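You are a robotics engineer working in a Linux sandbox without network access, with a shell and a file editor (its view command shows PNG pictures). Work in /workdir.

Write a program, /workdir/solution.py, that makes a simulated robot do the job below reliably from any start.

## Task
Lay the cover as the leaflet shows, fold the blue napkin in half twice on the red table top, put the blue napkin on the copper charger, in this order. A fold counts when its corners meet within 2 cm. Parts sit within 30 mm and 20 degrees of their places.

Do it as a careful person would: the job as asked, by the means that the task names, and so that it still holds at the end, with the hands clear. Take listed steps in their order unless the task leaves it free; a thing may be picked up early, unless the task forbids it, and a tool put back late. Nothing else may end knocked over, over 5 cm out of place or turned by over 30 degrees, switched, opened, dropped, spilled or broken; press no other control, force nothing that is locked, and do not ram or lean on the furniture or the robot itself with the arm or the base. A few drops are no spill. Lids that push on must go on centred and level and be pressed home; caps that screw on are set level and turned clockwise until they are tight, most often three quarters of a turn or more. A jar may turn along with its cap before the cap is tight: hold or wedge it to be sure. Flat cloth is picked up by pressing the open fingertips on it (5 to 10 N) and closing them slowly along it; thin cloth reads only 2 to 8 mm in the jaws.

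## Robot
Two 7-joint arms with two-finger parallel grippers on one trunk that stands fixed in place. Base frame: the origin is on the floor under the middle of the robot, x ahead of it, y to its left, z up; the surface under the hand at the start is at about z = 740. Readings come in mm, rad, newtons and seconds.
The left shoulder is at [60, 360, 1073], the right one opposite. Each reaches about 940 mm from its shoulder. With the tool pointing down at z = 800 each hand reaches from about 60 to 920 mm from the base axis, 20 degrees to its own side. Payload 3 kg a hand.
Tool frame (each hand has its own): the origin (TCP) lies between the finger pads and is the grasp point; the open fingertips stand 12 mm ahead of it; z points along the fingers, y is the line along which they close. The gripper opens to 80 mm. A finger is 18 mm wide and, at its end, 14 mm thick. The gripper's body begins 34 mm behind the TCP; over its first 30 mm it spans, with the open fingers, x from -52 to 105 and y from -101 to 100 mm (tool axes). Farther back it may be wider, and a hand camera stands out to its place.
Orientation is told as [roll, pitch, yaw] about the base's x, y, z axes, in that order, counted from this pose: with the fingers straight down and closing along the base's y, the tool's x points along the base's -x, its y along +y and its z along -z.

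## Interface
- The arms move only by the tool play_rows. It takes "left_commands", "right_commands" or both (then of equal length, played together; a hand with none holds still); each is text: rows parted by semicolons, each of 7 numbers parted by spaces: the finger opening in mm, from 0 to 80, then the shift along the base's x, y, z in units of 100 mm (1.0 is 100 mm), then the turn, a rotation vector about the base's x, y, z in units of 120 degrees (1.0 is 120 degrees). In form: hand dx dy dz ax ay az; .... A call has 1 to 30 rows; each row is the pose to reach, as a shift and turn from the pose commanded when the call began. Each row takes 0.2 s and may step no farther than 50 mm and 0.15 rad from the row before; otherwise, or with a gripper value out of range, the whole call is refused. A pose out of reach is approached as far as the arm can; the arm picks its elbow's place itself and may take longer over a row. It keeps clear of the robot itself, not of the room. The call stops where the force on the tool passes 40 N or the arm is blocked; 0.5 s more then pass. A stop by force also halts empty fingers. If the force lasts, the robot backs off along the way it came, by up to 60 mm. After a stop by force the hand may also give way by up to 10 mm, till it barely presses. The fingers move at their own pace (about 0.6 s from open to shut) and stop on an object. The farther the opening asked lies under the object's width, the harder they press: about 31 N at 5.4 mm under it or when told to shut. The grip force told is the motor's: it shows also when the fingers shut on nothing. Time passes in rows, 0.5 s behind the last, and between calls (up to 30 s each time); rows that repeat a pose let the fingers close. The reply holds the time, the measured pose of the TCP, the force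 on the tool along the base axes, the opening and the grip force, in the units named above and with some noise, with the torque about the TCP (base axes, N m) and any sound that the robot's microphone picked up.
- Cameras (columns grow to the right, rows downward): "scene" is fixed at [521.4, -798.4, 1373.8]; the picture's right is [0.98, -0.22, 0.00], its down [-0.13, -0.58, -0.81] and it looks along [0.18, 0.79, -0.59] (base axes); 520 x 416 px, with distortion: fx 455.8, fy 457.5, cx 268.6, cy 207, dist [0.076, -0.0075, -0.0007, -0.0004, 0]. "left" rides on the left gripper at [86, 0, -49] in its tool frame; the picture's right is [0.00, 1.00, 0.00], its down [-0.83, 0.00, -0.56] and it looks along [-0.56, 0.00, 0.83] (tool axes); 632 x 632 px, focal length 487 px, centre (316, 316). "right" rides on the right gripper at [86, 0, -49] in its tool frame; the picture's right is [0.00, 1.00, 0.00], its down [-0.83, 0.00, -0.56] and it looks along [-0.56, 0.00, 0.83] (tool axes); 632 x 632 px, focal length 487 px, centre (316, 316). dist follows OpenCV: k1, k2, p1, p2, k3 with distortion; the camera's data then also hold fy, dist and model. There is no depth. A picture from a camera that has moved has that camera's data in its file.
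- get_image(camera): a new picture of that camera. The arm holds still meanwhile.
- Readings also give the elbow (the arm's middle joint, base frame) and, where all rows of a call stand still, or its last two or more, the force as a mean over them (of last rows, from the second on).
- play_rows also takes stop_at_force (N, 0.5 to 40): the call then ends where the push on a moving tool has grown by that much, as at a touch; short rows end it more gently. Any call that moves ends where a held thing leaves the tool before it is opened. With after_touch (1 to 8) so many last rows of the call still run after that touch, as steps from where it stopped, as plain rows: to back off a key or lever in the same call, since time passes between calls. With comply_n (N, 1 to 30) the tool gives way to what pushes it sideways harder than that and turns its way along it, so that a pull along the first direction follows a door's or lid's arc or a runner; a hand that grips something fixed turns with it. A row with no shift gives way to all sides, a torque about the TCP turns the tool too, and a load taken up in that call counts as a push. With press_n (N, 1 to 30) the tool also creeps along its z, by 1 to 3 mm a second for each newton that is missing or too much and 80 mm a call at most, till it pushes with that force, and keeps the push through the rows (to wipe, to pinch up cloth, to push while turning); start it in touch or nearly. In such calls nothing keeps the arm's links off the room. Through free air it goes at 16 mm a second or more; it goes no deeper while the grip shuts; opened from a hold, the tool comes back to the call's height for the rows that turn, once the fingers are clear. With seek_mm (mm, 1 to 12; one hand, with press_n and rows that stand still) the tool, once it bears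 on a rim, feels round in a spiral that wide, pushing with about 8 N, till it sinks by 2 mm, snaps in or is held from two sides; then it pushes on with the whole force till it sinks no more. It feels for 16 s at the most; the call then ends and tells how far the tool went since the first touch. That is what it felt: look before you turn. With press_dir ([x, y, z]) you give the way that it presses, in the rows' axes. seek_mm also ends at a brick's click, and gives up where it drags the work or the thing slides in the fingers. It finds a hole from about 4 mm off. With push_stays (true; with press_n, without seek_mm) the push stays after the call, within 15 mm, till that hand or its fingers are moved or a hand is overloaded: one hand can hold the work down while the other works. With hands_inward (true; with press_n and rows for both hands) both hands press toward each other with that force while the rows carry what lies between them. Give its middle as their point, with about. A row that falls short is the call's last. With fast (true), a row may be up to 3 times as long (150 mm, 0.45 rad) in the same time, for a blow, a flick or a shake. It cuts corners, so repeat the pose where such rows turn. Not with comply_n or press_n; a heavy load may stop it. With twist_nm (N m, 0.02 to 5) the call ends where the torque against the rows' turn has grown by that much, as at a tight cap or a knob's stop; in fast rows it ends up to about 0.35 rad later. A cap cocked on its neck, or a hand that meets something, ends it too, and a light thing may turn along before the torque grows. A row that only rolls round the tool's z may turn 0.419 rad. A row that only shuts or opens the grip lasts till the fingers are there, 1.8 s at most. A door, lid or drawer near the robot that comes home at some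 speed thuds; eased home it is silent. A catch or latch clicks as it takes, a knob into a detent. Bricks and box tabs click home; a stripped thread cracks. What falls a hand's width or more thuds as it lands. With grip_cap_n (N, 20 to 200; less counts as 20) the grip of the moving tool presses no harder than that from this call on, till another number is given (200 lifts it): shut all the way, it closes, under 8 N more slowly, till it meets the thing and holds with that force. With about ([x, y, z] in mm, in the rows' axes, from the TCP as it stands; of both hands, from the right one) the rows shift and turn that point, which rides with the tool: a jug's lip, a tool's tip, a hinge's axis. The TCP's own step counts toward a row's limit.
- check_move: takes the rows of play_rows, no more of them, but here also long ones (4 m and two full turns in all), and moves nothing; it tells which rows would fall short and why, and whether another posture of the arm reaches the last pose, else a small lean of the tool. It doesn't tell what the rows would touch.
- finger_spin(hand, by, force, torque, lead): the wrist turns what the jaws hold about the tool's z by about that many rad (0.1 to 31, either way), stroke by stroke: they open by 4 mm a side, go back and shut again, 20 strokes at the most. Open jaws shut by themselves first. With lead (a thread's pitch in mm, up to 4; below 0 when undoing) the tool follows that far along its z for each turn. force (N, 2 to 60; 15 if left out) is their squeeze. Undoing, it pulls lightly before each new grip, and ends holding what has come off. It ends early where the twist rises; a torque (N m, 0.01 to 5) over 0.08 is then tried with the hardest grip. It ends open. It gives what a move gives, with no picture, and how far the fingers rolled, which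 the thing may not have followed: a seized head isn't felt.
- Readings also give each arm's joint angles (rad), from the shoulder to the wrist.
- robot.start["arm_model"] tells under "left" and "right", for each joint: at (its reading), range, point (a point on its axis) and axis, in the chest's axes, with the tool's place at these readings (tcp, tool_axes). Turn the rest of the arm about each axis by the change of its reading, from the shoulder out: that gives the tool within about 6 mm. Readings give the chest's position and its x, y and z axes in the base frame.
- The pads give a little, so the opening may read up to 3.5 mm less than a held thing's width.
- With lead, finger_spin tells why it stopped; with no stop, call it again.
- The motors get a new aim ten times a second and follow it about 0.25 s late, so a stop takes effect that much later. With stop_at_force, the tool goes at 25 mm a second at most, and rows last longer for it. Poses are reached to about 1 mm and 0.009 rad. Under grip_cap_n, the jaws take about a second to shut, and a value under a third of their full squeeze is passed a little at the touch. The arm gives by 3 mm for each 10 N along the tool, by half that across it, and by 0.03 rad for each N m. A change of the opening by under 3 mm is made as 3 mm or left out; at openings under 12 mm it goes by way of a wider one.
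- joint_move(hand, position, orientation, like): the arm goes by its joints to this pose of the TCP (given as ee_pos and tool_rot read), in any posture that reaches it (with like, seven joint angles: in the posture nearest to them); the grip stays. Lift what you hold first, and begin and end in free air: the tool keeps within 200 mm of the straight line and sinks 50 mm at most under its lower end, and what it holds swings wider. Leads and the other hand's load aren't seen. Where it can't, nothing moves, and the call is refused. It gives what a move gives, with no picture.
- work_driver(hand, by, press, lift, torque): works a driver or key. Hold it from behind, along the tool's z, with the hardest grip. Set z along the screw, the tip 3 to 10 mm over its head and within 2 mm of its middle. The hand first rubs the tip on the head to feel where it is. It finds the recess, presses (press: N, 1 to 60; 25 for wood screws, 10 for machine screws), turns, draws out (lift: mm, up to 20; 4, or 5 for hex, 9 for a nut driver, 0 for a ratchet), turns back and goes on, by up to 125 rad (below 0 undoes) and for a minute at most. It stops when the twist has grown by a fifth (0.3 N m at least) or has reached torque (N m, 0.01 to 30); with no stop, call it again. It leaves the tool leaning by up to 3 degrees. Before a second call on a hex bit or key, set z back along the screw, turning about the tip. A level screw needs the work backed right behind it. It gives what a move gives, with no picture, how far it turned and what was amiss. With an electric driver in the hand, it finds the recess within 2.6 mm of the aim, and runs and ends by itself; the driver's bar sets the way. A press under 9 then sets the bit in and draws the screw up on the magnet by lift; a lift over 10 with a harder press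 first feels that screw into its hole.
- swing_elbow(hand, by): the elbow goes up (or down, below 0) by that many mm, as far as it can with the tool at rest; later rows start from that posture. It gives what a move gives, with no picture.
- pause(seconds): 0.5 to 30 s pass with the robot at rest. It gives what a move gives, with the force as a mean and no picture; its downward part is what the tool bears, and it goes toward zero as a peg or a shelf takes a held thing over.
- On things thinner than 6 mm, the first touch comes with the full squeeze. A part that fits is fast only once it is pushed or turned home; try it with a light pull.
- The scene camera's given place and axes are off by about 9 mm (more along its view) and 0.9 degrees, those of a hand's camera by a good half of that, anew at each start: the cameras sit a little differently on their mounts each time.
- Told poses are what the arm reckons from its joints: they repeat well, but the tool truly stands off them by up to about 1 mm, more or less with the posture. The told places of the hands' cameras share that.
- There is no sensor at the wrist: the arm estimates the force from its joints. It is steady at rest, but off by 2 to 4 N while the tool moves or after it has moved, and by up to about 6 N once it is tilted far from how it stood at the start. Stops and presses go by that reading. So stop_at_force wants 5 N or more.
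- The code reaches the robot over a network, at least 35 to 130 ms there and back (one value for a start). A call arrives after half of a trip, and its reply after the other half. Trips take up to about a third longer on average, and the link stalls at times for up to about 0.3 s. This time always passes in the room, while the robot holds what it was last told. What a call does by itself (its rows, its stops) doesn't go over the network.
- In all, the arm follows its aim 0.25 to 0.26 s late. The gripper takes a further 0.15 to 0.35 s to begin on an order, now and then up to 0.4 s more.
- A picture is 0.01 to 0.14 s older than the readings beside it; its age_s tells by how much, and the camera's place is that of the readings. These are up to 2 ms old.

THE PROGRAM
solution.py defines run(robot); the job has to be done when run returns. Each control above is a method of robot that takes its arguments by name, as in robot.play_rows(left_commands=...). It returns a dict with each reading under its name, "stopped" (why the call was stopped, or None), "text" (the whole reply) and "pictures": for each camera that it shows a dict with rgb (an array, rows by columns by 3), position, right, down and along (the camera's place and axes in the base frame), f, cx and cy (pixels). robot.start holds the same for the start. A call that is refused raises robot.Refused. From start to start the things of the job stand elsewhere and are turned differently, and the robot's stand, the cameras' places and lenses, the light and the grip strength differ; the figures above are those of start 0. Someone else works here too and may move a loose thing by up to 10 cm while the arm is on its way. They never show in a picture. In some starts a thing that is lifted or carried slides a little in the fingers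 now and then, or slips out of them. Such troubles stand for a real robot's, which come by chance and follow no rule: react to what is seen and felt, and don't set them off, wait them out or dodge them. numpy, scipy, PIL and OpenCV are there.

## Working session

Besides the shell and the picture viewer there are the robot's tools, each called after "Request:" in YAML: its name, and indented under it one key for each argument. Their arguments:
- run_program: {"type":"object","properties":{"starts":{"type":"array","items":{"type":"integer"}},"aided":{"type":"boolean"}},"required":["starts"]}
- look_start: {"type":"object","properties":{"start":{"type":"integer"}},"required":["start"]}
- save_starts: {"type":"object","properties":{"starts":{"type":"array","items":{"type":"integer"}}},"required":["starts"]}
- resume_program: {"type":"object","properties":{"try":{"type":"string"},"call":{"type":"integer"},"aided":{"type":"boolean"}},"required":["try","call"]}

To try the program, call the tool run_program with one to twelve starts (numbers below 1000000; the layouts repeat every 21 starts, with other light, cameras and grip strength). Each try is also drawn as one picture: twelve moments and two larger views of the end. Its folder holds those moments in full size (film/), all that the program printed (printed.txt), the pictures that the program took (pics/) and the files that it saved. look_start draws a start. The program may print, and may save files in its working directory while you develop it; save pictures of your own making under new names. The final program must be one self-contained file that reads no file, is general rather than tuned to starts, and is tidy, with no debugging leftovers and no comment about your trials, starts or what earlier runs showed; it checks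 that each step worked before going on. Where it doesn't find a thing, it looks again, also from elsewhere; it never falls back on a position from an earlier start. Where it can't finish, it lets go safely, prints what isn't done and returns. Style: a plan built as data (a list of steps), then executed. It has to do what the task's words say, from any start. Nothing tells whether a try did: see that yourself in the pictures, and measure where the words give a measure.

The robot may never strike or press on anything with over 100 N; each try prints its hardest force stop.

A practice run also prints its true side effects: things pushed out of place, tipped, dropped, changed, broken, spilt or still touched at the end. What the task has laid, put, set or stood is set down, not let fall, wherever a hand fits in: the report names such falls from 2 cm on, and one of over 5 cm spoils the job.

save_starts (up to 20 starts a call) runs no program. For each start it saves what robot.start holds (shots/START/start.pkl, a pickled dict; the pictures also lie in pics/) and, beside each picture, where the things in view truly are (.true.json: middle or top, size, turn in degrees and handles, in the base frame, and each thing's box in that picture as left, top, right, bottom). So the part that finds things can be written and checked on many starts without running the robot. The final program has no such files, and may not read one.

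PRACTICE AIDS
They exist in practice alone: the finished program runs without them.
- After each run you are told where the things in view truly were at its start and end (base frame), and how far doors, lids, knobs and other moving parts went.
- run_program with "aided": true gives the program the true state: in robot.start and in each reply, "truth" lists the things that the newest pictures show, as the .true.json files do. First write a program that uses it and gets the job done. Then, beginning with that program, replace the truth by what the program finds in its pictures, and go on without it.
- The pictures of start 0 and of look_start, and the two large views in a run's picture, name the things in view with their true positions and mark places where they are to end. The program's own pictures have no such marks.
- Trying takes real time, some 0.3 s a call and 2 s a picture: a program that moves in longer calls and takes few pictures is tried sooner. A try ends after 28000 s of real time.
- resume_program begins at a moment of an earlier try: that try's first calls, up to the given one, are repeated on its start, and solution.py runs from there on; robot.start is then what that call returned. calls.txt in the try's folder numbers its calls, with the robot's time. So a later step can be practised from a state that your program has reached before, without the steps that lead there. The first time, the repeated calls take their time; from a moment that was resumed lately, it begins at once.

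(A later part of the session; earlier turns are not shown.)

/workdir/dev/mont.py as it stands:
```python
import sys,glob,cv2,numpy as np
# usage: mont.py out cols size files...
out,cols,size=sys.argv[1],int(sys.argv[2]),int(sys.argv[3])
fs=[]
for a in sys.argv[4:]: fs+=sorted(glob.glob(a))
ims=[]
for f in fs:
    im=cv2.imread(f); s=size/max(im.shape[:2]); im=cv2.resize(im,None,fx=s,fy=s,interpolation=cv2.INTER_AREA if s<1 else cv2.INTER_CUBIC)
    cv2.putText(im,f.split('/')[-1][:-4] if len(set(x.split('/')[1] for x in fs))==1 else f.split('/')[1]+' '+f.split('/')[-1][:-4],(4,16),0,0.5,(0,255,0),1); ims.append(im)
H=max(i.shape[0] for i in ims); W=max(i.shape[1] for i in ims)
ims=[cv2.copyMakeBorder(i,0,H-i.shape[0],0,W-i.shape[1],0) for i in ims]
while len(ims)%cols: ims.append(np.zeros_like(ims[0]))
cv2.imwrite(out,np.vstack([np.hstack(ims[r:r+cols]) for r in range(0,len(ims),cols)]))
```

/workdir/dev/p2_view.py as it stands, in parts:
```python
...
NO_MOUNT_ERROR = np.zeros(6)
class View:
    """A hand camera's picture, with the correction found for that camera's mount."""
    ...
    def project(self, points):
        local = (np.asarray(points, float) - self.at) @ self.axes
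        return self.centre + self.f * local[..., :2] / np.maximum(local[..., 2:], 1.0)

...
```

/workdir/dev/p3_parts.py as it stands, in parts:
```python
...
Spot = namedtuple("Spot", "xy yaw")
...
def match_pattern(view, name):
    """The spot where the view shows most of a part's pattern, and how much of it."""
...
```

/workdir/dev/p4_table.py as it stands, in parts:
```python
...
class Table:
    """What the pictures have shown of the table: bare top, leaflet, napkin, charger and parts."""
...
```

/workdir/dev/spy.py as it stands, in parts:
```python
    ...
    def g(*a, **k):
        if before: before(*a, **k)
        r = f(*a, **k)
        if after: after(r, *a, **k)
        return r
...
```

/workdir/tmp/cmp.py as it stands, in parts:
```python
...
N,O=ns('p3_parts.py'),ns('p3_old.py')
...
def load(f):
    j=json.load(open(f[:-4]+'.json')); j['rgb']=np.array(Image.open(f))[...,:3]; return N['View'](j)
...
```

View /workdir/start0/pics/000_scene.png

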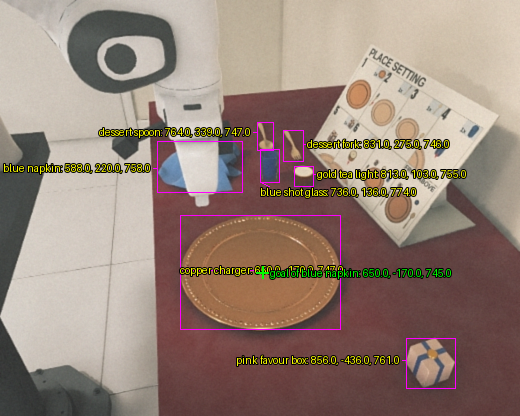

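```bash
cd /workdir && for s in 17 11 19 13; do echo == $s; tail -12 runs/066_start$s/log.txt | cut -c1-600; done; tail -5 runs/066_start17/calls.txt | cut -c1-300
```

```text
== 17
== 11 put the napkin on the charger  call 283 T 528
  look 538 [[35, 532], [27, 368], [195, 361], [203, 526]] size 168 165 turn -3 miss [2, 2, 3, 3] fill 0.99
    T 538  [[25, 364, 1], [28, 367, 1], [24, 369, 5], [31, 368, 5]] open 0.26 top 15 sides [7, 3, 6, 7] max 7
    end [-16, 520] expected [-18, 532]
    end [-19, 358] expected [-18, 368]
  scoop [[-16, 496], [-19, 375]]
    T 553 before [[-16, 356, -4], [-14, 358, -4], [-19, 361, 3], [-13, 359, 4]] open 0.25 top 16 sides [9, 2, 9, 6] max 9
   widths [3.5, 3.1]
   STOP 570.4 fell short ['left hand out of reach, approached as far as the arm can: row 16 (row 16: joint 1 at its end (1 is at the shoulder); short by 19.0 mm and 0.017 rad)'] {'left': ([633, -130, 945, 32, -14, -91], [731, -211, 944, 40, -14, -90], [386, 367, 1080]), 'right': ([648, -261, 944, -33, -14, 90], [731, -337, 944, -40, -14, 90], [179, -209, 1337])}
put the napkin on the charger: the hands did not get there (fell short)
  let go [[230, 410], [230, 282]] [3.5, 3.1]
    T 578 held [[229, 264, 59], [229, 267, 54], [230, 271, 64], [230, 268, 55]] open 0.19 top 64 sides [5, 5, 10, 9] max 10
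== 11
== 11 put the napkin on the charger  call 312 T 551
  look 562 [[29, 414], [35, 247], [203, 261], [196, 425]] size 168 166 turn 3 miss [2, 6, 2, 4] fill 0.98
    T 562  [[39, 245, 2], [41, 247, 1], [34, 259, 3], [46, 250, 3]] open 0.26 top 21 sides [8, 3, 14, 15] max 15
    end [-24, 415] expected [-18, 414]
    end [-22, 250] expected [-18, 247]
  scoop [[-24, 391], [-22, 267]]
    T 576 before [[-14, 248, -4], [-12, 250, -4], [-20, 262, 1], [-8, 253, 2]] open 0.26 top 25 sides [9, 2, 15, 15] max 16
   widths [3.4, 2.4]
   STOP 592.3 fell short ['left hand out of reach, approached as far as the arm can: row 13 (row 13: the arm would meet the other arm; short by 17.0 mm and 0.017 rad)'] {'left': ([650, -46, 945, 33, -14, -91], [729, -110, 944, 40, -14, -90], [336, 380, 1246]), 'right': ([662, -179, 945, -34, -14, 90], [729, -239, 944, -40, -14, 90], [173, -172, 1316])}
put the napkin on the charger: the hands did not get there (fell short)
  let go [[230, 410], [230, 282]] [3.1, 2.2]
    T 600 held [[230, 264, 47], [132, 435, 21], [230, 278, 56], [230, 268, 42]] open 0.2 top 58 sides [6, 198, 187, 17] max 198
== 19
    T 460 free [[177, 253, 1], [176, 257, 1], [26, 261, 177], [26, 265, 179]] open 0.25 top 181 sides [233, 4, 231, 4] max 233
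  open [[156, 390], [150, 272]] [2.2, 2.2] [[-15, -14, -93], [15, -14, 87]]
    T 464 held [[179, 253, 1], [177, 257, 1], [153, 253, 32], [154, 258, 33]] open 0.26 top 35 sides [40, 4, 39, 5] max 40
  look 478 [[17, 424], [12, 257], [177, 251], [185, 418]] size 167 167 turn -2 miss [2, 3, 3, 3] fill 0.98
    T 478  [[179, 253, 1], [177, 257, 1], [173, 252, 5], [176, 255, 5]] open 0.26 top 12 sides [5, 4, 7, 4] max 7
== 10 turn its open side to the edge  call 274 T 478
  look 480 [[17, 424], [12, 256], [178, 251], [185, 418]] size 167 168 turn -2 miss [2, 3, 3, 4] fill 0.98
    T 480  [[179, 253, 1], [177, 257, 1], [173, 252, 5], [176, 255, 5]] open 0.26 top 12 sides [5, 4, 7, 4] max 7
  look 503 [[-4, 346], [106, 222], [231, 332], [119, 458]] size 167 167 turn 42 miss [3, 3, 3, 2] fill 0.98
    T 503  [[108, 222, 1], [110, 226, 1], [103, 225, 5], [107, 226, 5]] open 0.26 top 13 sides [5, 4, 8, 4] max 8
   STOP 512.5 stopped in row 7 (left hand): the force on the tool passed its limit at 40 N (the readings are from after the stop); the commanded pose is now the measured one [] {'left': ([507, 257, 753, 0, 0, -49], [507, 257, 753, 0, 0, -49], [285, 482, 1277]), 'right': ([623, 81, 754, 0, 0, 131], [624, 80, 753, 0, 0, 131], [232, -95, 1156])}
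turn its open side to the edge: the hands did not get there (stopped in row 7 (left hand): the force on the tool passed its limit at 40 N (the readings are from after the stop); the commanded pose is now the measured one)
== 13
  scoop [[-17, 391], [-17, 288]]
    T 425 before [[320, 269, 1], [317, 298, 1], [-11, 294, -6], [-12, 274, -1]] open 0.46 top 13 sides [332, 29, 328, 20] max 332
   widths [2.3, 2.8]
   STOP 438.2 stopped in row 6 (left hand): the arm was blocked (arm near the other arm); the commanded pose is now the measured one ['left hand out of reach, approached as far as the arm can: row 6 (row 6: the arm would meet the other arm; short by 10.0 mm and 0.035 rad)', 'right hand out of reach, approached as far as the arm can: row 6 (row 6: the arm would meet the other arm; short by 8.0 mm and 0.035 rad)'] {'left': ([452, 225, 818, 15, -14, -90], [431, 224, 927, 0, -14, -90], [151, 217, 1352]), 'right': ([452, 115, 819, -16, -14, 90], [430, 115, 927, 0, -14, 90], [271, -237, 1290])}
fold it in half again: the hands did not get there (stopped in row 6 (left hand): the arm was blocked (arm near the other arm); the commanded pose is now the measured one)
   STOP 442.5 fell short ['left hand out of reach, approached as far as the arm can: row 1 (row 1: joint 6, 7 at its end (1 is at the shoulder); short by 12.0 mm and 0.087 rad)'] {'left': ([454, 225, 950, 15, -14, -90], [491, 231, 962, 0, -14, -90], [198, 453, 1354]), 'right': ([464, 118, 953, -11, -14, 90], [490, 121, 962, 0, -14, 90], [230, -291, 1343])}
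   STOP 443.4 fell short ['left hand out of reach, approached as far as the arm can: row 1 (row 1: joint 6, 7 at its end (1 is at the shoulder); short by 22.0 mm and 0.07 rad)'] {'left': ([456, 225, 947, 15, -14, -90], [541, 231, 902, 0, -14, -90], [201, 453, 1352]), 'right': ([483, 118, 940, -8, -14, 90], [540, 121, 902, 0, -14, 90], [252, -291, 1328])}
   STOP 444.2 fell short ['left hand out of reach, approached as far as the arm can: row 1 (row 1: joint 6, 7 at its end (1 is at the shoulder); short by 11.0 mm and 0.017 rad)'] {'left': ([467, 224, 938, 14, -14, -90], [681, 230, 792, 0, -14, -90], [216, 452, 1345]), 'right': ([501, 119, 927, -8, -14, 90], [680, 121, 792, 0, -14, 90], [267, -289, 1316])}
  let go [[19, 391], [52, 292]] [2.1, 2.5]
    T 444 held [[187, 266, 1], [188, 295, 1], [52, 298, 181], [51, 280, 189]] open 0.24 top 200 sides [232, 29, 225, 19] max 233
   STOP 446.3 fell short ['left hand out of reach, approached as far as the arm can: row 1 (row 1: joint 6, 7 at its end (1 is at the shoulder); short by 6.0 mm and 0.0 rad)'] {'left': ([470, 224, 940, 14, -14, -90], [497, 224, 1028, 14, -14, -90], [218, 454, 1343]), 'right': ([509, 118, 933, -8, -14, 90], [531, 119, 1017, -8, -14, 90], [268, -291, 1315])}
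let go: the hands did not get there (fell short)
308 578.1 s play_rows
309 578.3 s get_image
310 580.8 s play_rows
311 583.4 s play_rows
312 584.2 s play_rows
```

```bash
cd /workdir && for s in 12 15; do echo == $s; grep -v "^  [0-9]* pull" runs/066_start$s/log.txt | tail -22 | cut -c1-400; done; grep -n "== 8" -A28 runs/066_start13/log.txt | cut -c1-300
```

```text
== 12
== 0 look the table over  call 0 T 0
== 1 lay the fork  call 41 T 54
  84 fork left c106 [803, 242, -89]->[630, 14, 0] lift 85
== 2 lay the spoon  call 63 T 107
  110 spoon left c103 [724, 243, -82]->[570, 60, 0] lift 70
  141 spoon right c74 [572, 66, 1]->[630, -359, 0] lift 42
== 3 lay the glass  call 92 T 163
  166 glass right c40 [704, 58, 0]->[799, -310, 0] lift 70
== 4 lay the favour box  call 105 T 187
  189 favour box right c78 [740, -408, -2]->[809, -41, 0] lift 28
== 5 lay the tea light  call 118 T 208
  211 tea light right c127 [804, 59, 0]->[844, -170, 0] lift 56
== 6 spread the napkin  call 131 T 238
  look 246 [[35, 458], [14, 303], [184, 267], [235, 461]] size 185 178 turn -8 miss [20, 35, 9, 15] fill 0.93
    T 246  [[168, 475, 2], [222, 344, 1], [187, 274, 1], [54, 398, 1]] open 0.29 top 56 sides [137, 141, 78, 181] max 201
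  corners left [([217, 341], 164, 94, [40, 40], 0.1), ([185, 275], 141, 80, [30, 75], 0.01), ([217, 403], -170, 72, [22, 30], 0.06), ([227, 420], 124, 70, [16, 22], 0.08)]
  corners left [([323, 374], -162, 94, [30, 75], 0.02), ([180, 239], 121, 85, [55, 75], 0.02)]
  pinch left True 2.2 0.0
  corners right [([174, 237], 117, 86, [75, 75], 0.01)]
spread the napkin: the right hand did not get the napkin's corner
  let go [[230, 346], [193, 257]] [2.2, 79.9]
    T 294 held [[221, 362, 2], [237, 360, 24], [225, 286, 15], [52, 393, 1]] open 0.26 top 64 sides [171, 27, 75, 203] max 203
== 15
  62 fork left c61 [822, 267, -93]->[631, 113, 0] lift 85
== 2 lay the spoon  call 54 T 86
lay the spoon: the spoon does not stay in its place
== 2 lay the spoon  call 172 T 505
  548 spoon left c199 [825, 366, -64]->[631, -260, 0] lift 85
== 3 lay the glass  call 199 T 584
  593 glass right c97 [743, 151, 0]->[800, -211, 0] lift 28
== 4 lay the favour box  call 213 T 612
  614 favour box right c166 [690, -310, -5]->[810, 58, 0] lift 42
== 5 lay the tea light  call 226 T 641
  649 tea light left c72 [823, 135, 0]->[550, 160, 0] lift 28
  680 tea light right c88 [553, 157, 0]->[845, -71, 0] lift 28
== 6 spread the napkin  call 254 T 700
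  look 708 [[55, 466], [-2, 352], [174, 257], [242, 443]] size 189 162 turn -27 miss [16, 27, 20, 11] fill 1.00
    T 708  [[167, 475, 2], [221, 345, 1], [186, 275, 1], [53, 399, 1]] open 0.29 top 56 sides [137, 140, 78, 181] max 200
  corners left [([217, 341], 166, 98, [30, 40], 0.07), ([185, 275], 141, 80, [30, 75], 0.01), ([217, 403], -169, 72, [22, 30], 0.06), ([227, 420], 123, 72, [16, 22], 0.09), ([92, 272], 47, 93, [16, 75], 0.18), ([43, 314], 85, 63, [30, 30], 0.02)]
  corners left [([291, 496], -152, 106, [16, 40], 0.17), ([329, 424], -163, 100, [40, 40], 0.09)]
  pinch left True 2.2 0.0
  corners right []
spread the napkin: the right hand did not get the napkin's corner
  let go [[230, 346], [-21, -359]] [2.2, 0.0]
    T 742 held [[192, 403, 1], [167, 371, 1], [159, 394, 1], [2, 357, 1]] open 0.22 top 60 sides [195, 40, 24, 161] max 195
29:== 8 fold the napkin in half  call 194 T 337
30-  look 344 [[22, 566], [21, 237], [331, 222], [328, 564]] size 308 336 turn -0 miss [2, 5, 7, 1] fill 0.96
31-    T 344  [[19, 567, 3], [329, 560, 1], [336, 236, 1], [24, 239, 4]] open 0.9 top 26 sides [328, 310, 324, 312] max 458
32-    end [-20, 560] expected [-18, 566]
33-    end [-14, 238] expected [-18, 237]
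34-  scoop [[-20, 532], [-14, 266]]
35-    T 358 before [[-22, 566, -1], [313, 565, 1], [317, 236, 1], [-13, 240, -1]] open 0.97 top 8 sides [326, 335, 329, 330] max 473
36-   widths [1.6, 1.6]
37-  taut 278 [[80, 538], [80, 260]]
38-    T 385  [[86, 568, 360], [79, 569, 24], [76, 240, 21], [77, 234, 350]] open 0.06 top 360 sides [334, 336, 329, 329] max 471
39-    end [313, 268] expected [315, 258]
40-    end [-14, 270] expected [-18, 258]
41-    T 396 free [[317, 353, 261], [318, 296, 2], [-11, 293, -7], [-18, 357, 252]] open 0.28 top 261 sides [335, 265, 329, 266] max 428
42-  let go [[288, 291], [10, 288]] [1.6, 1.6]
43-    T 404 held [[319, 281, 34], [317, 298, 1], [-11, 294, -7], [-16, 281, 25]] open 0.46 top 34 sides [335, 37, 328, 34] max 335
44-  look 418 [[-16, 422], [-16, 271], [317, 266], [319, 417]] size 334 151 turn -1 miss [5, 5, 2, 3] fill 0.98
45-    T 418  [[320, 269, 1], [317, 298, 1], [-11, 294, -6], [-12, 274, -1]] open 0.46 top 13 sides [332, 29, 328, 20] max 332
46-== 9 fold it in half again  call 237 T 418
47-  look 419 [[-16, 422], [-16, 271], [318, 266], [320, 418]] size 334 151 turn -1 miss [5, 5, 2, 4] fill 0.98
48-    T 419  [[320, 269, 1], [317, 298, 1], [-11, 294, -6], [-12, 274, -1]] open 0.46 top 13 sides [332, 29, 328, 20] max 332
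49-    end [-17, 416] expected [-16, 422]
50-    end [-17, 271] expected [-16, 271]
51-  scoop [[-17, 391], [-17, 288]]
52-    T 425 before [[320, 269, 1], [317, 298, 1], [-11, 294, -6], [-12, 274, -1]] open 0.46 top 13 sides [332, 29, 328, 20] max 332
53-   widths [2.3, 2.8]
54-   STOP 438.2 stopped in row 6 (left hand): the arm was blocked (arm near the other arm); the commanded pose is now the measured one ['left hand out of reach, approached as far as the arm can: row 6 (row 6: the arm would meet the other arm; short by 10.0 mm and 0.035 rad)', 'right hand out of rea
55-fold it in half again: the hands did not get there (stopped in row 6 (left hand): the arm was blocked (arm near the other arm); the commanded pose is now the measured one)
56-   STOP 442.5 fell short ['left hand out of reach, approached as far as the arm can: row 1 (row 1: joint 6, 7 at its end (1 is at the shoulder); short by 12.0 mm and 0.087 rad)'] {'left': ([454, 225, 950, 15, -14, -90], [491, 231, 962, 0, -14, -90], [198, 453, 1354]), 'right': ([464, 118, 953, -1
57-   STOP 443.4 fell short ['left hand out of reach, approached as far as the arm can: row 1 (row 1: joint 6, 7 at its end (1 is at the shoulder); short by 22.0 mm and 0.07 rad)'] {'left': ([456, 225, 947, 15, -14, -90], [541, 231, 902, 0, -14, -90], [201, 453, 1352]), 'right': ([483, 118, 940, -8,
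```

```bash
cd /workdir && ls runs/066_start15/pics | tail -24 | tr '\n' ' '; echo; ls runs/066_start12/pics | tail -24 | tr '\n' ' '; python3 - <<'E'
import json,glob
zs=set()
for f in sorted(glob.glob('shots/*/pics/*scene.true.json'))+sorted(glob.glob('shots/*/*scene.true.json')):
    d=json.load(open(f))
    L=d if isinstance(d,list) else d.get('things',d)
    for t in L:
        if 'charger' in t['name']: zs.add(tuple(t.get('middle',t.get('top'))))
print(zs)
E
```

```text
269_right.json 269_right.png 272_left.json 272_left.png 274_left.json 274_left.png 284_left.json 284_left.png 287_right.json 287_right.png 289_right.json 289_right.png 299_right.json 299_right.png 303_left.json 303_left.png 304_scene.json 304_scene.png 306_left.json 306_left.png 313_left.json 313_left.png 324_scene.json 324_scene.png 
133_right.json 133_right.png 136_right.json 136_right.png 146_right.json 146_right.png 148_right.json 148_right.png 151_right.json 151_right.png 161_right.json 161_right.png 166_left.json 166_left.png 167_scene.json 167_scene.png 169_left.json 169_left.png 177_left.json 177_left.png 186_right.json 186_right.png 192_scene.json 192_scene.png Traceback (most recent call last):
  File "<stdin>", line 7, in <module>
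TypeError: 'NoneType' object is not iterable
```

```bash
cd /workdir && python3 dev/mont.py tmp/a.png 3 480 runs/066_start15/pics/303_left.png runs/066_start15/pics/306_left.png runs/066_start15/pics/313_left.png runs/066_start12/pics/169_left.png runs/066_start12/pics/177_left.png runs/066_start12/pics/186_right.png; python3 - <<'E'
import json,glob
f=sorted(glob.glob('/workdir/shots/*/pics/*scene.true.json')+glob.glob('/workdir/shots/*/*scene.true.json'))
d=json.load(open(f[0])); print(str(d)[:1200])
E
```

```text
{'time_s': 0.0, 'things': [{'name': 'dessert fork', 'centre': [831.0, 275.0, 746.0], 'size': [180.0, 22.0, 13.0], 'yaw': -92.0, 'tilt': 0, 'foot_top_z': [740.0, 753.0], 'box': [283, 130, 303, 161]}, {'name': 'dessert spoon', 'centre': [764.0, 339.0, 747.0], 'size': [180.0, 39.0, 14.0], 'yaw': -94.0, 'tilt': 0, 'foot_top_z': [739.0, 754.0], 'box': [257, 122, 273, 150]}, {'name': 'blue shot glass', 'centre': [736.0, 136.0, 774.0], 'size': [45.0, 43.0, 68.0], 'yaw': -62.0, 'tilt': 0, 'foot_top_z': [740.0, 808.0], 'box': [260, 149, 279, 182]}, {'name': 'pink favour box', 'centre': [856.0, -436.0, 761.0], 'size': [45.0, 45.0, 42.0], 'yaw': -82.0, 'tilt': 0, 'foot_top_z': [740.0, 782.0], 'box': [406, 338, 455, 388]}, {'name': 'gold tea light', 'centre': [813.0, 103.0, 755.0], 'size': [48.0, 48.0, 30.0], 'yaw': -95.0, 'tilt': 0, 'foot_top_z': [740.0, 770.0], 'box': [294, 166, 313, 186]}, {'name': 'blue napkin', 'centre': [588.0, 220.0, 758.0], 'corners': [[638.0, 104.0, 741.0], [681.0, 276.0, 744.0], [500.0, 275.0, 748.0], [491.0, 155.0, 744.0]], 'top_z': 796.0, 'own_corners': [[619.0, 304.0, 742.0], [673.0, 174.0, 741.0], [638.0, 104.0, 741.0], [505.0, 228.0, 741.0]], 'lies_open': 0.29, 
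```

View /workdir/tmp/a.png

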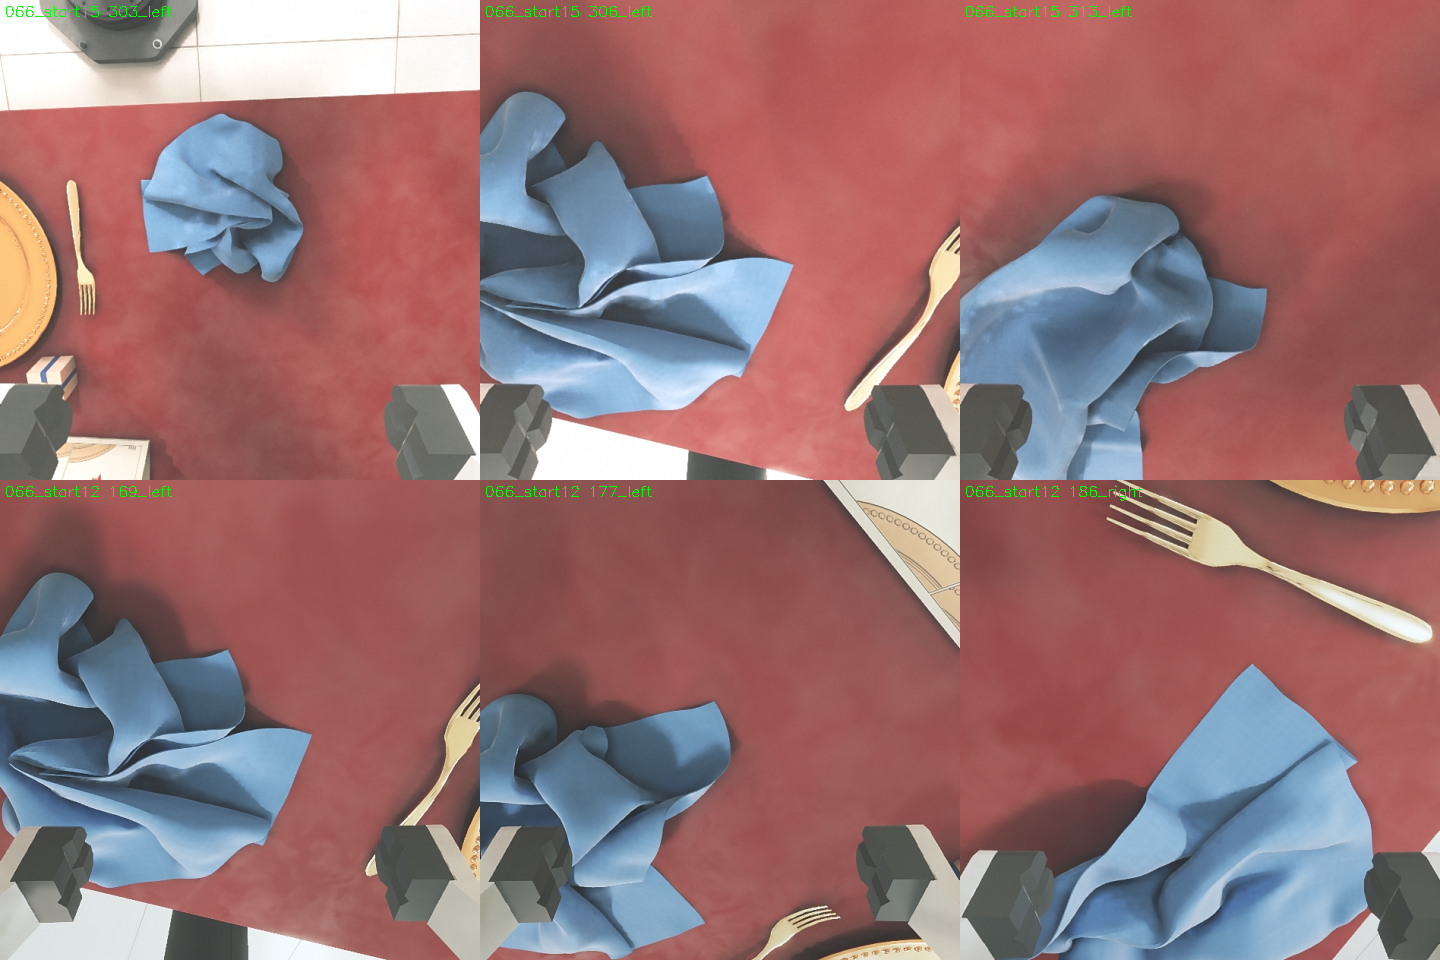

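```bash
cd /workdir && sed -n 300,326p runs/066_start15/calls.txt; ls runs/066_start15/film; python3 - <<'E'
import json
for n in ('306_left','313_left'):
    print(json.load(open('/workdir/runs/066_start15/pics/%s.json'%n)))
E
grep -h "corners left" runs/06[036]_start*/log.txt | awk 'NR%2==0' | cut -c1-200
```

```text
00_0s.png
01_25s.png
02_52s.png
03_97s.png
04_125s.png
05_168s.png
06_226s.png
07_283s.png
08_370s.png
09_529s.png
10_658s.png
11_747s.png
{'position': [723.7, 289.2, 951.7], 'right': [0.3441, -0.9389, 0.009], 'down': [-0.8572, -0.3102, 0.4111], 'along': [-0.3832, -0.1491, -0.9116], 'f': 487.3, 'cx': 316.0, 'cy': 316.0, 'age_s': 0.103}
{'position': [777.5, 493.2, 952.6], 'right': [0.9525, -0.3045, -0.0012], 'down': [-0.277, -0.868, 0.4121], 'along': [-0.1265, -0.3922, -0.9112], 'f': 487.3, 'cx': 316.0, 'cy': 316.0, 'age_s': 0.09}
  corners left [([323, 372], -164, 94, [30, 75], 0.02), ([197, 429], -66, 111, [16, 40], 0.17), ([182, 242], 123, 86, [40, 55], 0.02)]
  corners left [([276, 318], 138, 96, [30, 75], 0.1), ([139, 323], 37, 78, [22, 55], 0.09)]
  corners left [([276, 319], 138, 96, [30, 75], 0.1), ([139, 323], 36, 77, [22, 55], 0.08)]
  corners left [([276, 318], 138, 94, [30, 75], 0.1), ([138, 323], 36, 77, [22, 55], 0.09)]
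  corners left [([276, 317], 137, 93, [30, 75], 0.1), ([139, 323], 36, 78, [22, 55], 0.08)]
  corners left [([277, 318], 138, 96, [30, 75], 0.1), ([139, 323], 37, 78, [22, 55], 0.09)]
  corners left [([276, 318], 138, 95, [30, 75], 0.1), ([139, 323], 37, 78, [22, 55], 0.08)]
  corners left [([320, 370], -164, 93, [30, 75], 0.03), ([180, 243], 122, 85, [55, 75], 0.02)]
  corners left []
  corners left []
  corners left []
  corners left []
  corners left []
  corners left [([219, 337], 163, 94, [40, 40], 0.08), ([185, 272], 140, 79, [30, 75], 0.01), ([219, 399], -171, 72, [22, 30], 0.04), ([227, 413], 114, 73, [16, 16], 0.08), ([91, 273], 52, 106, [16, 7
  corners left [([321, 362], -178, 98, [22, 40], 0.07), ([254, 441], 164, 100, [22, 22], 0.1), ([178, 239], 119, 84, [55, 75], 0.01)]
  corners left [([262, 562], 177, 108, [16, 30], 0.25), ([199, 611], -123, 103, [40, 75], 0.1)]
  corners left [([262, 563], 178, 106, [16, 30], 0.24), ([251, 579], -107, 99, [22, 22], 0.27), ([199, 609], -127, 108, [16, 40], 0.12)]
  corners left [([262, 563], 178, 107, [16, 30], 0.24), ([252, 578], -107, 104, [16, 30], 0.27)]
  corners left [([262, 562], 177, 108, [16, 30], 0.25), ([198, 610], -125, 106, [40, 40], 0.1)]
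  corners left [([262, 563], 177, 110, [16, 30], 0.24), ([199, 610], -126, 107, [30, 40], 0.11)]
  corners left [([217, 342], 166, 99, [30, 40], 0.1), ([186, 276], 141, 79, [30, 75], 0.01), ([217, 403], -169, 72, [22, 30], 0.06), ([224, 419], 118, 74, [16, 16], 0.1), ([92, 274], 47, 92, [16, 75],
  corners left [([291, 324], 148, 95, [30, 40], 0.19), ([163, 297], 56, 87, [16, 75], 0.13), ([272, 483], -122, 95, [22, 30], 0.31), ([123, 314], 35, 77, [16, 30], 0.03)]
  corners left [([291, 324], 146, 92, [40, 40], 0.19), ([163, 297], 58, 89, [16, 75], 0.13), ([272, 483], -122, 94, [22, 30], 0.31), ([123, 314], 35, 77, [16, 30], 0.03)]
  corners left [([291, 323], 147, 91, [40, 40], 0.19), ([163, 297], 57, 87, [16, 75], 0.13), ([273, 483], -122, 94, [22, 30], 0.31), ([123, 314], 35, 77, [16, 30], 0.03)]
  corners left [([291, 325], 148, 94, [30, 40], 0.19), ([162, 297], 54, 81, [16, 75], 0.12), ([273, 484], -122, 94, [22, 30], 0.31), ([124, 315], 36, 79, [16, 30], 0.03)]
  corners left [([291, 324], 148, 94, [30, 40], 0.19), ([162, 297], 54, 82, [16, 75], 0.12), ([272, 484], -122, 93, [22, 30], 0.3), ([123, 314], 35, 77, [16, 30], 0.03)]
  corners left [([291, 324], 146, 91, [40, 40], 0.19), ([163, 297], 57, 87, [16, 75], 0.13), ([272, 483], -122, 96, [22, 30], 0.31), ([123, 314], 35, 77, [16, 30], 0.03)]
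  corners left [([217, 341], 166, 99, [30, 40], 0.08), ([185, 275], 141, 80, [30, 75], 0.01), ([216, 402], -171, 75, [22, 30], 0.06), ([226, 420], 123, 73, [16, 22], 0.11), ([92, 272], 51, 100, [16, 7
  corners left [([177, 261], 135, 92, [75, 75], 0.06)]
  corners left [([177, 261], 134, 92, [75, 75], 0.06)]
  corners left [([177, 261], 134, 92, [75, 75], 0.06)]
  corners left [([177, 261], 134, 92, [75, 75], 0.06)]
  corners left [([177, 262], 134, 91, [75, 75], 0.06)]
  corners left [([177, 261], 134, 92, [75, 75], 0.06)]
  corners left [([219, 340], 166, 97, [30, 40], 0.09), ([187, 274], 141, 80, [30, 75], 0.01), ([94, 272], 48, 96, [16, 75], 0.19), ([230, 420], 127, 66, [16, 22], 0.05), ([44, 314], 83, 66, [22, 30], 
  corners left [([248, 309], 129, 88, [16, 55], 0.03), ([237, 478], -132, 106, [22, 55], 0.06), ([64, 303], 56, 81, [22, 55], 0.06)]
  corners left [([248, 309], 129, 87, [16, 55], 0.03), ([237, 479], -130, 102, [16, 55], 0.07), ([64, 304], 53, 77, [30, 55], 0.06)]
  corners left [([342, 264], 152, 114, [22, 55], 0.08)]
  corners left [([269, 389], 160, 84, [30, 40], 0.13)]
  corners left [([269, 389], 160, 85, [30, 40], 0.13), ([256, 444], -157, 104, [22, 30], 0.02)]
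  corners left [([269, 390], 161, 85, [30, 40], 0.13)]
  corners left [([269, 389], 160, 84, [30, 40], 0.13)]
  corners left [([218, 339], 164, 95, [40, 40], 0.09), ([186, 274], 141, 79, [30, 75], 0.01), ([219, 402], -165, 63, [16, 30], 0.06), ([227, 419], 119, 77, [16, 16], 0.1), ([92, 273], 50, 99, [16, 75]
  corners left []
  corners left []
  corners left []
  corners left []
  corners left []
  corners left []
  corners left [([322, 373], -163, 93, [30, 75], 0.02), ([248, 445], 164, 114, [16, 22], 0.13), ([182, 241], 122, 84, [55, 75], 0.02)]
  corners left [([323, 372], -165, 93, [30, 75], 0.01), ([252, 448], 174, 96, [22, 22], 0.11), ([180, 243], 122, 87, [40, 75], 0.02)]
  corners left [([323, 369], -165, 94, [30, 75], 0.02), ([251, 447], 172, 96, [22, 22], 0.1), ([178, 241], 121, 87, [40, 55], 0.02)]
  corners left [([322, 373], -164, 92, [30, 75], 0.02), ([248, 443], 166, 99, [22, 22], 0.12), ([181, 242], 122, 85, [55, 55], 0.02)]
  corners left [([322, 369], -166, 94, [30, 75], 0.02), ([250, 448], 174, 96, [22, 22], 0.11), ([181, 243], 122, 85, [55, 55], 0.02)]
  corners left [([323, 368], -166, 94, [30, 75], 0.02), ([249, 445], 166, 104, [22, 22], 0.11), ([179, 242], 121, 85, [55, 55], 0.02)]
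  corners left [([323, 372], -164, 92, [30, 75], 0.03), ([251, 442], 167, 98, [22, 22], 0.13), ([181, 244], 122, 85, [55, 75], 0.02)]
  corners left [([323, 374], -162, 94, [30, 75], 0.02), ([180, 239], 121, 85, [55, 75], 0.02)]
  corners left [([321, 370], -163, 94, [30, 75], 0.04), ([252, 447], 170, 100, [22, 22], 0.1), ([178, 239], 119, 84, [55, 75], 0.02)]
  corners left [([291, 496], -152, 106, [16, 40], 0.17), ([329, 424], -163, 100, [40, 40], 0.09)]
  corners left [([320, 371], -163, 94, [30, 75], 0.02), ([248, 445], 170, 100, [22, 22], 0.11), ([180, 240], 122, 85, [55, 55], 0.01)]
  corners left [([322, 371], -163, 95, [30, 75], 0.02), ([248, 440], 165, 101, [22, 22], 0.12), ([179, 239], 121, 84, [55, 75], 0.02)]
  corners left [([322, 372], -164, 94, [30, 75], 0.02), ([251, 448], 175, 96, [22, 22], 0.11), ([179, 241], 121, 84, [55, 75], 0.02)]
  corners left [([322, 372], -164, 93, [30, 75], 0.02), ([247, 424], -130, 99, [16, 16], 0.19), ([181, 244], 123, 85, [55, 55], 0.02)]
```

```bash
cd /workdir && cat tmp/cmp.py | head -30; cat runs/066_start5/printed.txt | head -20; ls runs/066_start5/pics | grep png | tr '\n' ' '; head -c 600 runs/066_start5/calls.txt; ls runs/066_start15/pics | grep png | sed -n 20,40p | tr '\n' ' '
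```

```text
import sys,glob,json,pickle,time
from PIL import Image
def ns(f):
    d={}; exec(''.join(open('/workdir/dev/'+f).read() for f in ('p1_motion.py','p2_view.py',f)),d); return d
N,O=ns('p3_parts.py'),ns('p3_old.py')
import numpy as np
def load(f):
    j=json.load(open(f[:-4]+'.json')); j['rgb']=np.array(Image.open(f))[...,:3]; return N['View'](j)
if __name__=='__main__':
    files=[f for d in sys.argv[2:] for f in sorted(glob.glob(d+'/pics/*.png')) if 'scene' not in f][::int(sys.argv[1])]
    out=[]
    for f in files:
        v=load(f)
        for n in ('fork','spoon','tea light'):
            t=time.time(); s,sh=N['match_pattern'](v,n); t=time.time()-t
            ok=sh>N['PATTERNS'][n].least and v.clear(v.project(N['with_z'](N['placed'](N['PARTS'][n].outline,s),N['PATTERNS'][n].z))).all()
            o=O['find_part'](v,n)
            out.append((f,n,tuple(s),sh,ok,o and tuple(o),t))
    pickle.dump(out,open('tmp/cmp_%s.pkl'%sys.argv[2].split('/')[-1],'wb'))
DONE ['F1 4', 'F2 9', 'F3 7', 'F4 10']
000_left.png 000_right.png 000_scene.png 001_right.png 004_right.png 007_right.png 009_right.png 011_right.png 014_right.png 016_right.png 020_left.png 022_left.png 024_left.png 027_left.png 029_left.png 031_left.png 034_left.png 036_left.png 040_right.png 043_right.png 045_right.png 049_left.png 053_right.png 056_right.png 067_right.png 071_left.png 074_left.png 084_left.png 086_left.png 089_left.png 101_left.png 103_left.png 106_left.png 114_left.png 117_left.png 127_left.png 131_right.png 133_right.png 143_right.png 146_right.png 148_right.png 158_right.png 160_right.png 163_right.png 173_right.png 176_left.png 179_left.png 189_left.png 192_right.png 194_right.png 204_right.png 209_left.png 210_scene.png 212_left.png 219_left.png 228_right.png 251_scene.png 254_scene.png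 259_left.png 260_scene.png 263_right.png 265_right.png 267_right.png 269_right.png 280_right.png 283_left.png 284_scene.png 292_left.png 293_right.png 294_scene.png 309_scene.png 312_left.png 313_right.png 314_scene.png 316_scene.png 322_left.png 323_scene.png 324_scene.png 326_left.png 327_scene.png 330_left.png 331_right.png 332_scene.png 338_left.png 339_right.png 340_scene.png 343_left.png 344_right.png 345_scene.png 347_scene.png 353_left.png 354_scene.png 355_scene.png 357_left.png 358_scene.png 367_left.png 368_scene.png 377_left.png 378_scene.png 379_scene.png 382_right.png 385_left.png 386_scene.png 393_left.png 394_right.png 403_left.png 404_right.png 405_scene.png 412_scene.png 418_right.png 419_scene.png 420_scene.png 422_right.png 1 0.1 s get_image
2 2.0 s play_rows
3 3.4 s play_rows
4 3.4 s get_image
5 5.4 s play_rows
6 5.5 s get_image
7 7.7 s play_rows
8 7.7 s get_image
9 9.5 s play_rows
10 9.6 s get_image
11 11.6 s play_rows
12 11.7 s get_image
13 12.9 s play_rows
14 12.9 s get_image
15 15.9 s play_rows
16 19.5 s play_rows
17 19.5 s get_image
18 21.1 s play_rows
19 21.2 s get_image
20 23.2 s play_rows
21 23.2 s get_image
22 25.0 s play_rows
23 25.1 s get_image
24 26.9 s play_rows
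25 27.0 s get_image
26 28.4 s play_rows
27 28.4 s get_image
28 32.4 s play_rows
29 32.4 s get_image
30 35.6 s play_rows
31 35.7 s get_image043_right.png 046_right.png 050_left.png 052_left.png 055_left.png 066_left.png 069_left.png 072_left.png 075_left.png 078_left.png 081_left.png 084_left.png 087_left.png 090_left.png 092_left.png 095_left.png 097_left.png 100_left.png 102_left.png 105_left.png 107_left.png 
```

```bash
cd /workdir && python3 - <<'E'
import sys; sys.path.insert(0,'tmp')
from cmp import *
calls={int(l.split()[0]):l.split()[1] for l in open('runs/066_start5/calls.txt') if l[0].isdigit()}
for f in sorted(glob.glob('runs/066_start5/pics/*.png')):
    n=int(f.split('/')[-1][:3])
    if 140<n<270 and 'scene' not in f:
        v=load(f); g=N['find_part'](v,'glass'); c=N['find_charger'](v)
        print(f[-13:], np.round(v.at), g and np.round(g.xy), c and np.round(c[0]), c and len(c[1]))
E
python3 dev/mont.py tmp/a.png 3 420 runs/066_start15/pics/066_left.png runs/066_start15/pics/069_left.png runs/066_start15/pics/072_left.png
```

```text
143_right.png [ 505. -360. 1022.] None [ 652. -177.] 67
146_right.png [ 526. -518. 1023.] [ 647. -543.] None None
148_right.png [ 565. -541.  900.] [ 646. -543.] None None
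158_right.png [ 674. -316. 1024.] [ 799. -316.] [ 653. -176.] 58
160_right.png [ 727. -358. 1023.] [ 799. -317.] None None
163_right.png [ 874. -454.  845.] None None None
173_right.png [641. -83. 996.] None [ 653. -172.] 52
/176_left.png [661.  98. 996.] None None None
/179_left.png [747. 107. 848.] None None None
/189_left.png [ 587.  112. 1022.] None None None
192_right.png [ 595.   37. 1023.] None None None
194_right.png [666.   1. 857.] None None None
204_right.png [ 673. -196.  996.] [ 838. -273.] None None
/209_left.png [ 522.  238. 1227.] None None None
/212_left.png [723. 187. 952.] None None None
/219_left.png [836. 271. 952.] None None None
228_right.png [672.  17. 952.] None None None
/259_left.png [ 568.  237. 1228.] None None None
263_right.png [ 560. -197. 1212.] [ 839. -273.] [ 654. -173.] 166
265_right.png [ 714. -279. 1024.] [ 839. -276.] [ 653. -175.] 53
267_right.png [ 716. -280. 1023.] [ 839. -276.] [ 653. -175.] 50
269_right.png [ 767. -315.  901.] [ 839. -277.] None None
```

View /workdir/tmp/a.png

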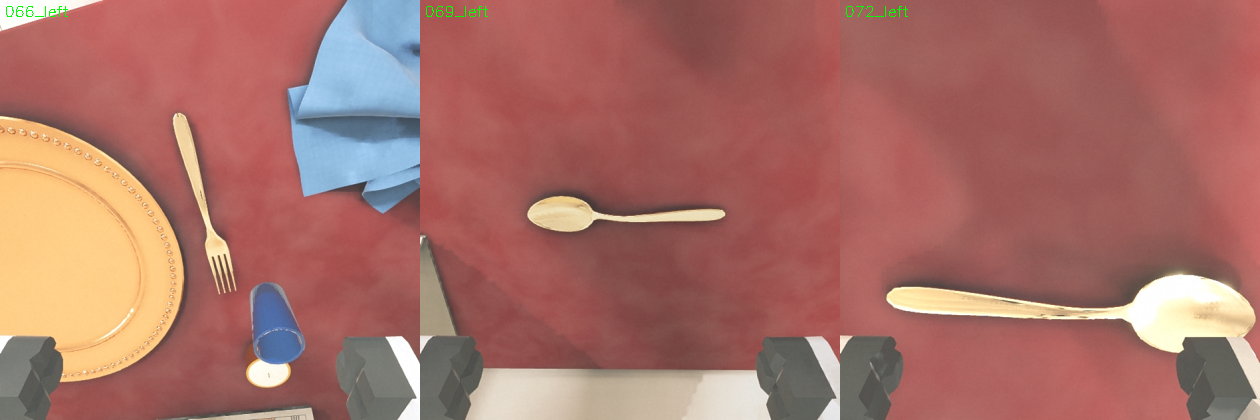

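```bash
cd /workdir && cat > tmp/ns.py <<'E'
import json,pickle,glob,sys,numpy as np
from PIL import Image
exec(''.join(open('/workdir/dev/'+f).read() for f in 'p1_motion.py p2_view.py p3_parts.py p4_table.py p5_cell.py p6_cover.py p7_cloth.py p8_napkin.py p9_job.py'.split()))
np.set_printoptions(precision=1, suppress=True, linewidth=200)
def state(run,name=None):
    name=name or sorted(glob.glob('/workdir/runs/%s/s_*.pkl'%run),key=lambda f:int(f.split('_')[-1][:-4]))[-1].split('/')[-1]
    d,mounts,*rest=pickle.load(open('/workdir/runs/%s/%s'%(run,name),'rb'))
    t=Table(); vars(t).update(d); t.spots={k:Spot(*s) for k,s in t.spots.items()}
    return t,mounts
def pic(run,name,mounts=None):
    f='/workdir/runs/%s/pics/%s'%(run,name)
    j=json.load(open(f+'.json')); j['rgb']=np.array(Image.open(f+'.png'))[...,:3]
    return View(j,mounts[name.split('_')[1]] if mounts else NO_MOUNT_ERROR)
E
python3 - <<'E'
exec(open('/workdir/tmp/ns.py').read())
t,m=state('066_start15'); print(m)
for n in ('069_left','072_left','075_left'):
    v=pic('066_start15',n,m); print(v.at, match_pattern(v,'spoon'))
t,m=state('066_start5')
for n in ('160_right','163_right','173_right','204_right'):
    v=pic('066_start5',n,m); print(n,v.at, match_pattern(v,'glass'), v.project([[799,-310,800],[840,-273,800]]))
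E
python3 dev/mont.py tmp/a.png 4 380 runs/066_start5/pics/160_right.png runs/066_start5/pics/163_right.png runs/066_start5/pics/173_right.png runs/066_start5/pics/204_right.png; cat shots/15/pics/*scene.true.json | tr -d '\n ' | grep -o '"name":"dessertspoon[^}]*'
```

```text
{'left': array([ 2.7,  2.2,  8.6,  0.4,  0. , -0.2]), 'right': array([ 3. ,  1.2, -3.2, -0.2,  0.1, -0.1])}
[734.  374.6 989.9] (Spot(xy=array([902.9, 375. ]), yaw=np.float64(-89.67264651208973)), np.float32(0.97143894))
[954.2 383.7 900.1] (Spot(xy=array([895.8, 373.7]), yaw=np.float64(-91.86652848844324)), np.float32(0.0))
[734.4 376.1 990. ] (Spot(xy=array([902.9, 374.1]), yaw=np.float64(-89.76144040644522)), np.float32(0.9709847))
160_right [ 728.9 -354.1 1028.3] (Spot(xy=array([ 807., -309.]), yaw=0.0), np.float32(0.8110992)) [[405.9 259.4]
 [470.6 335.6]]
163_right [ 869.8 -455.6  850.4] (Spot(xy=array([ 857., -381.]), yaw=0.0), np.float32(0.0)) [[450.9 494.9]
 [301.9 501.2]]
173_right [ 641.1  -79.6 1001.8] (Spot(xy=array([775., -46.]), yaw=0.0), np.float32(0.04350071)) [[-252.9  250.8]
 [-140.7  336.5]]
204_right [ 673.4 -192.2 1001.4] (Spot(xy=array([ 842., -272.]), yaw=0.0), np.float32(0.9882977)) [[ 29.8 268.7]
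 [117.6 347.2]]
"name":"dessertspoon","centre":[899.0,374.0,747.0],"size":[180.0,39.0,14.0],"yaw":-91.0,"tilt":0,"foot_top_z":[739.0,754.0],"box":[119,273,164,343]
```

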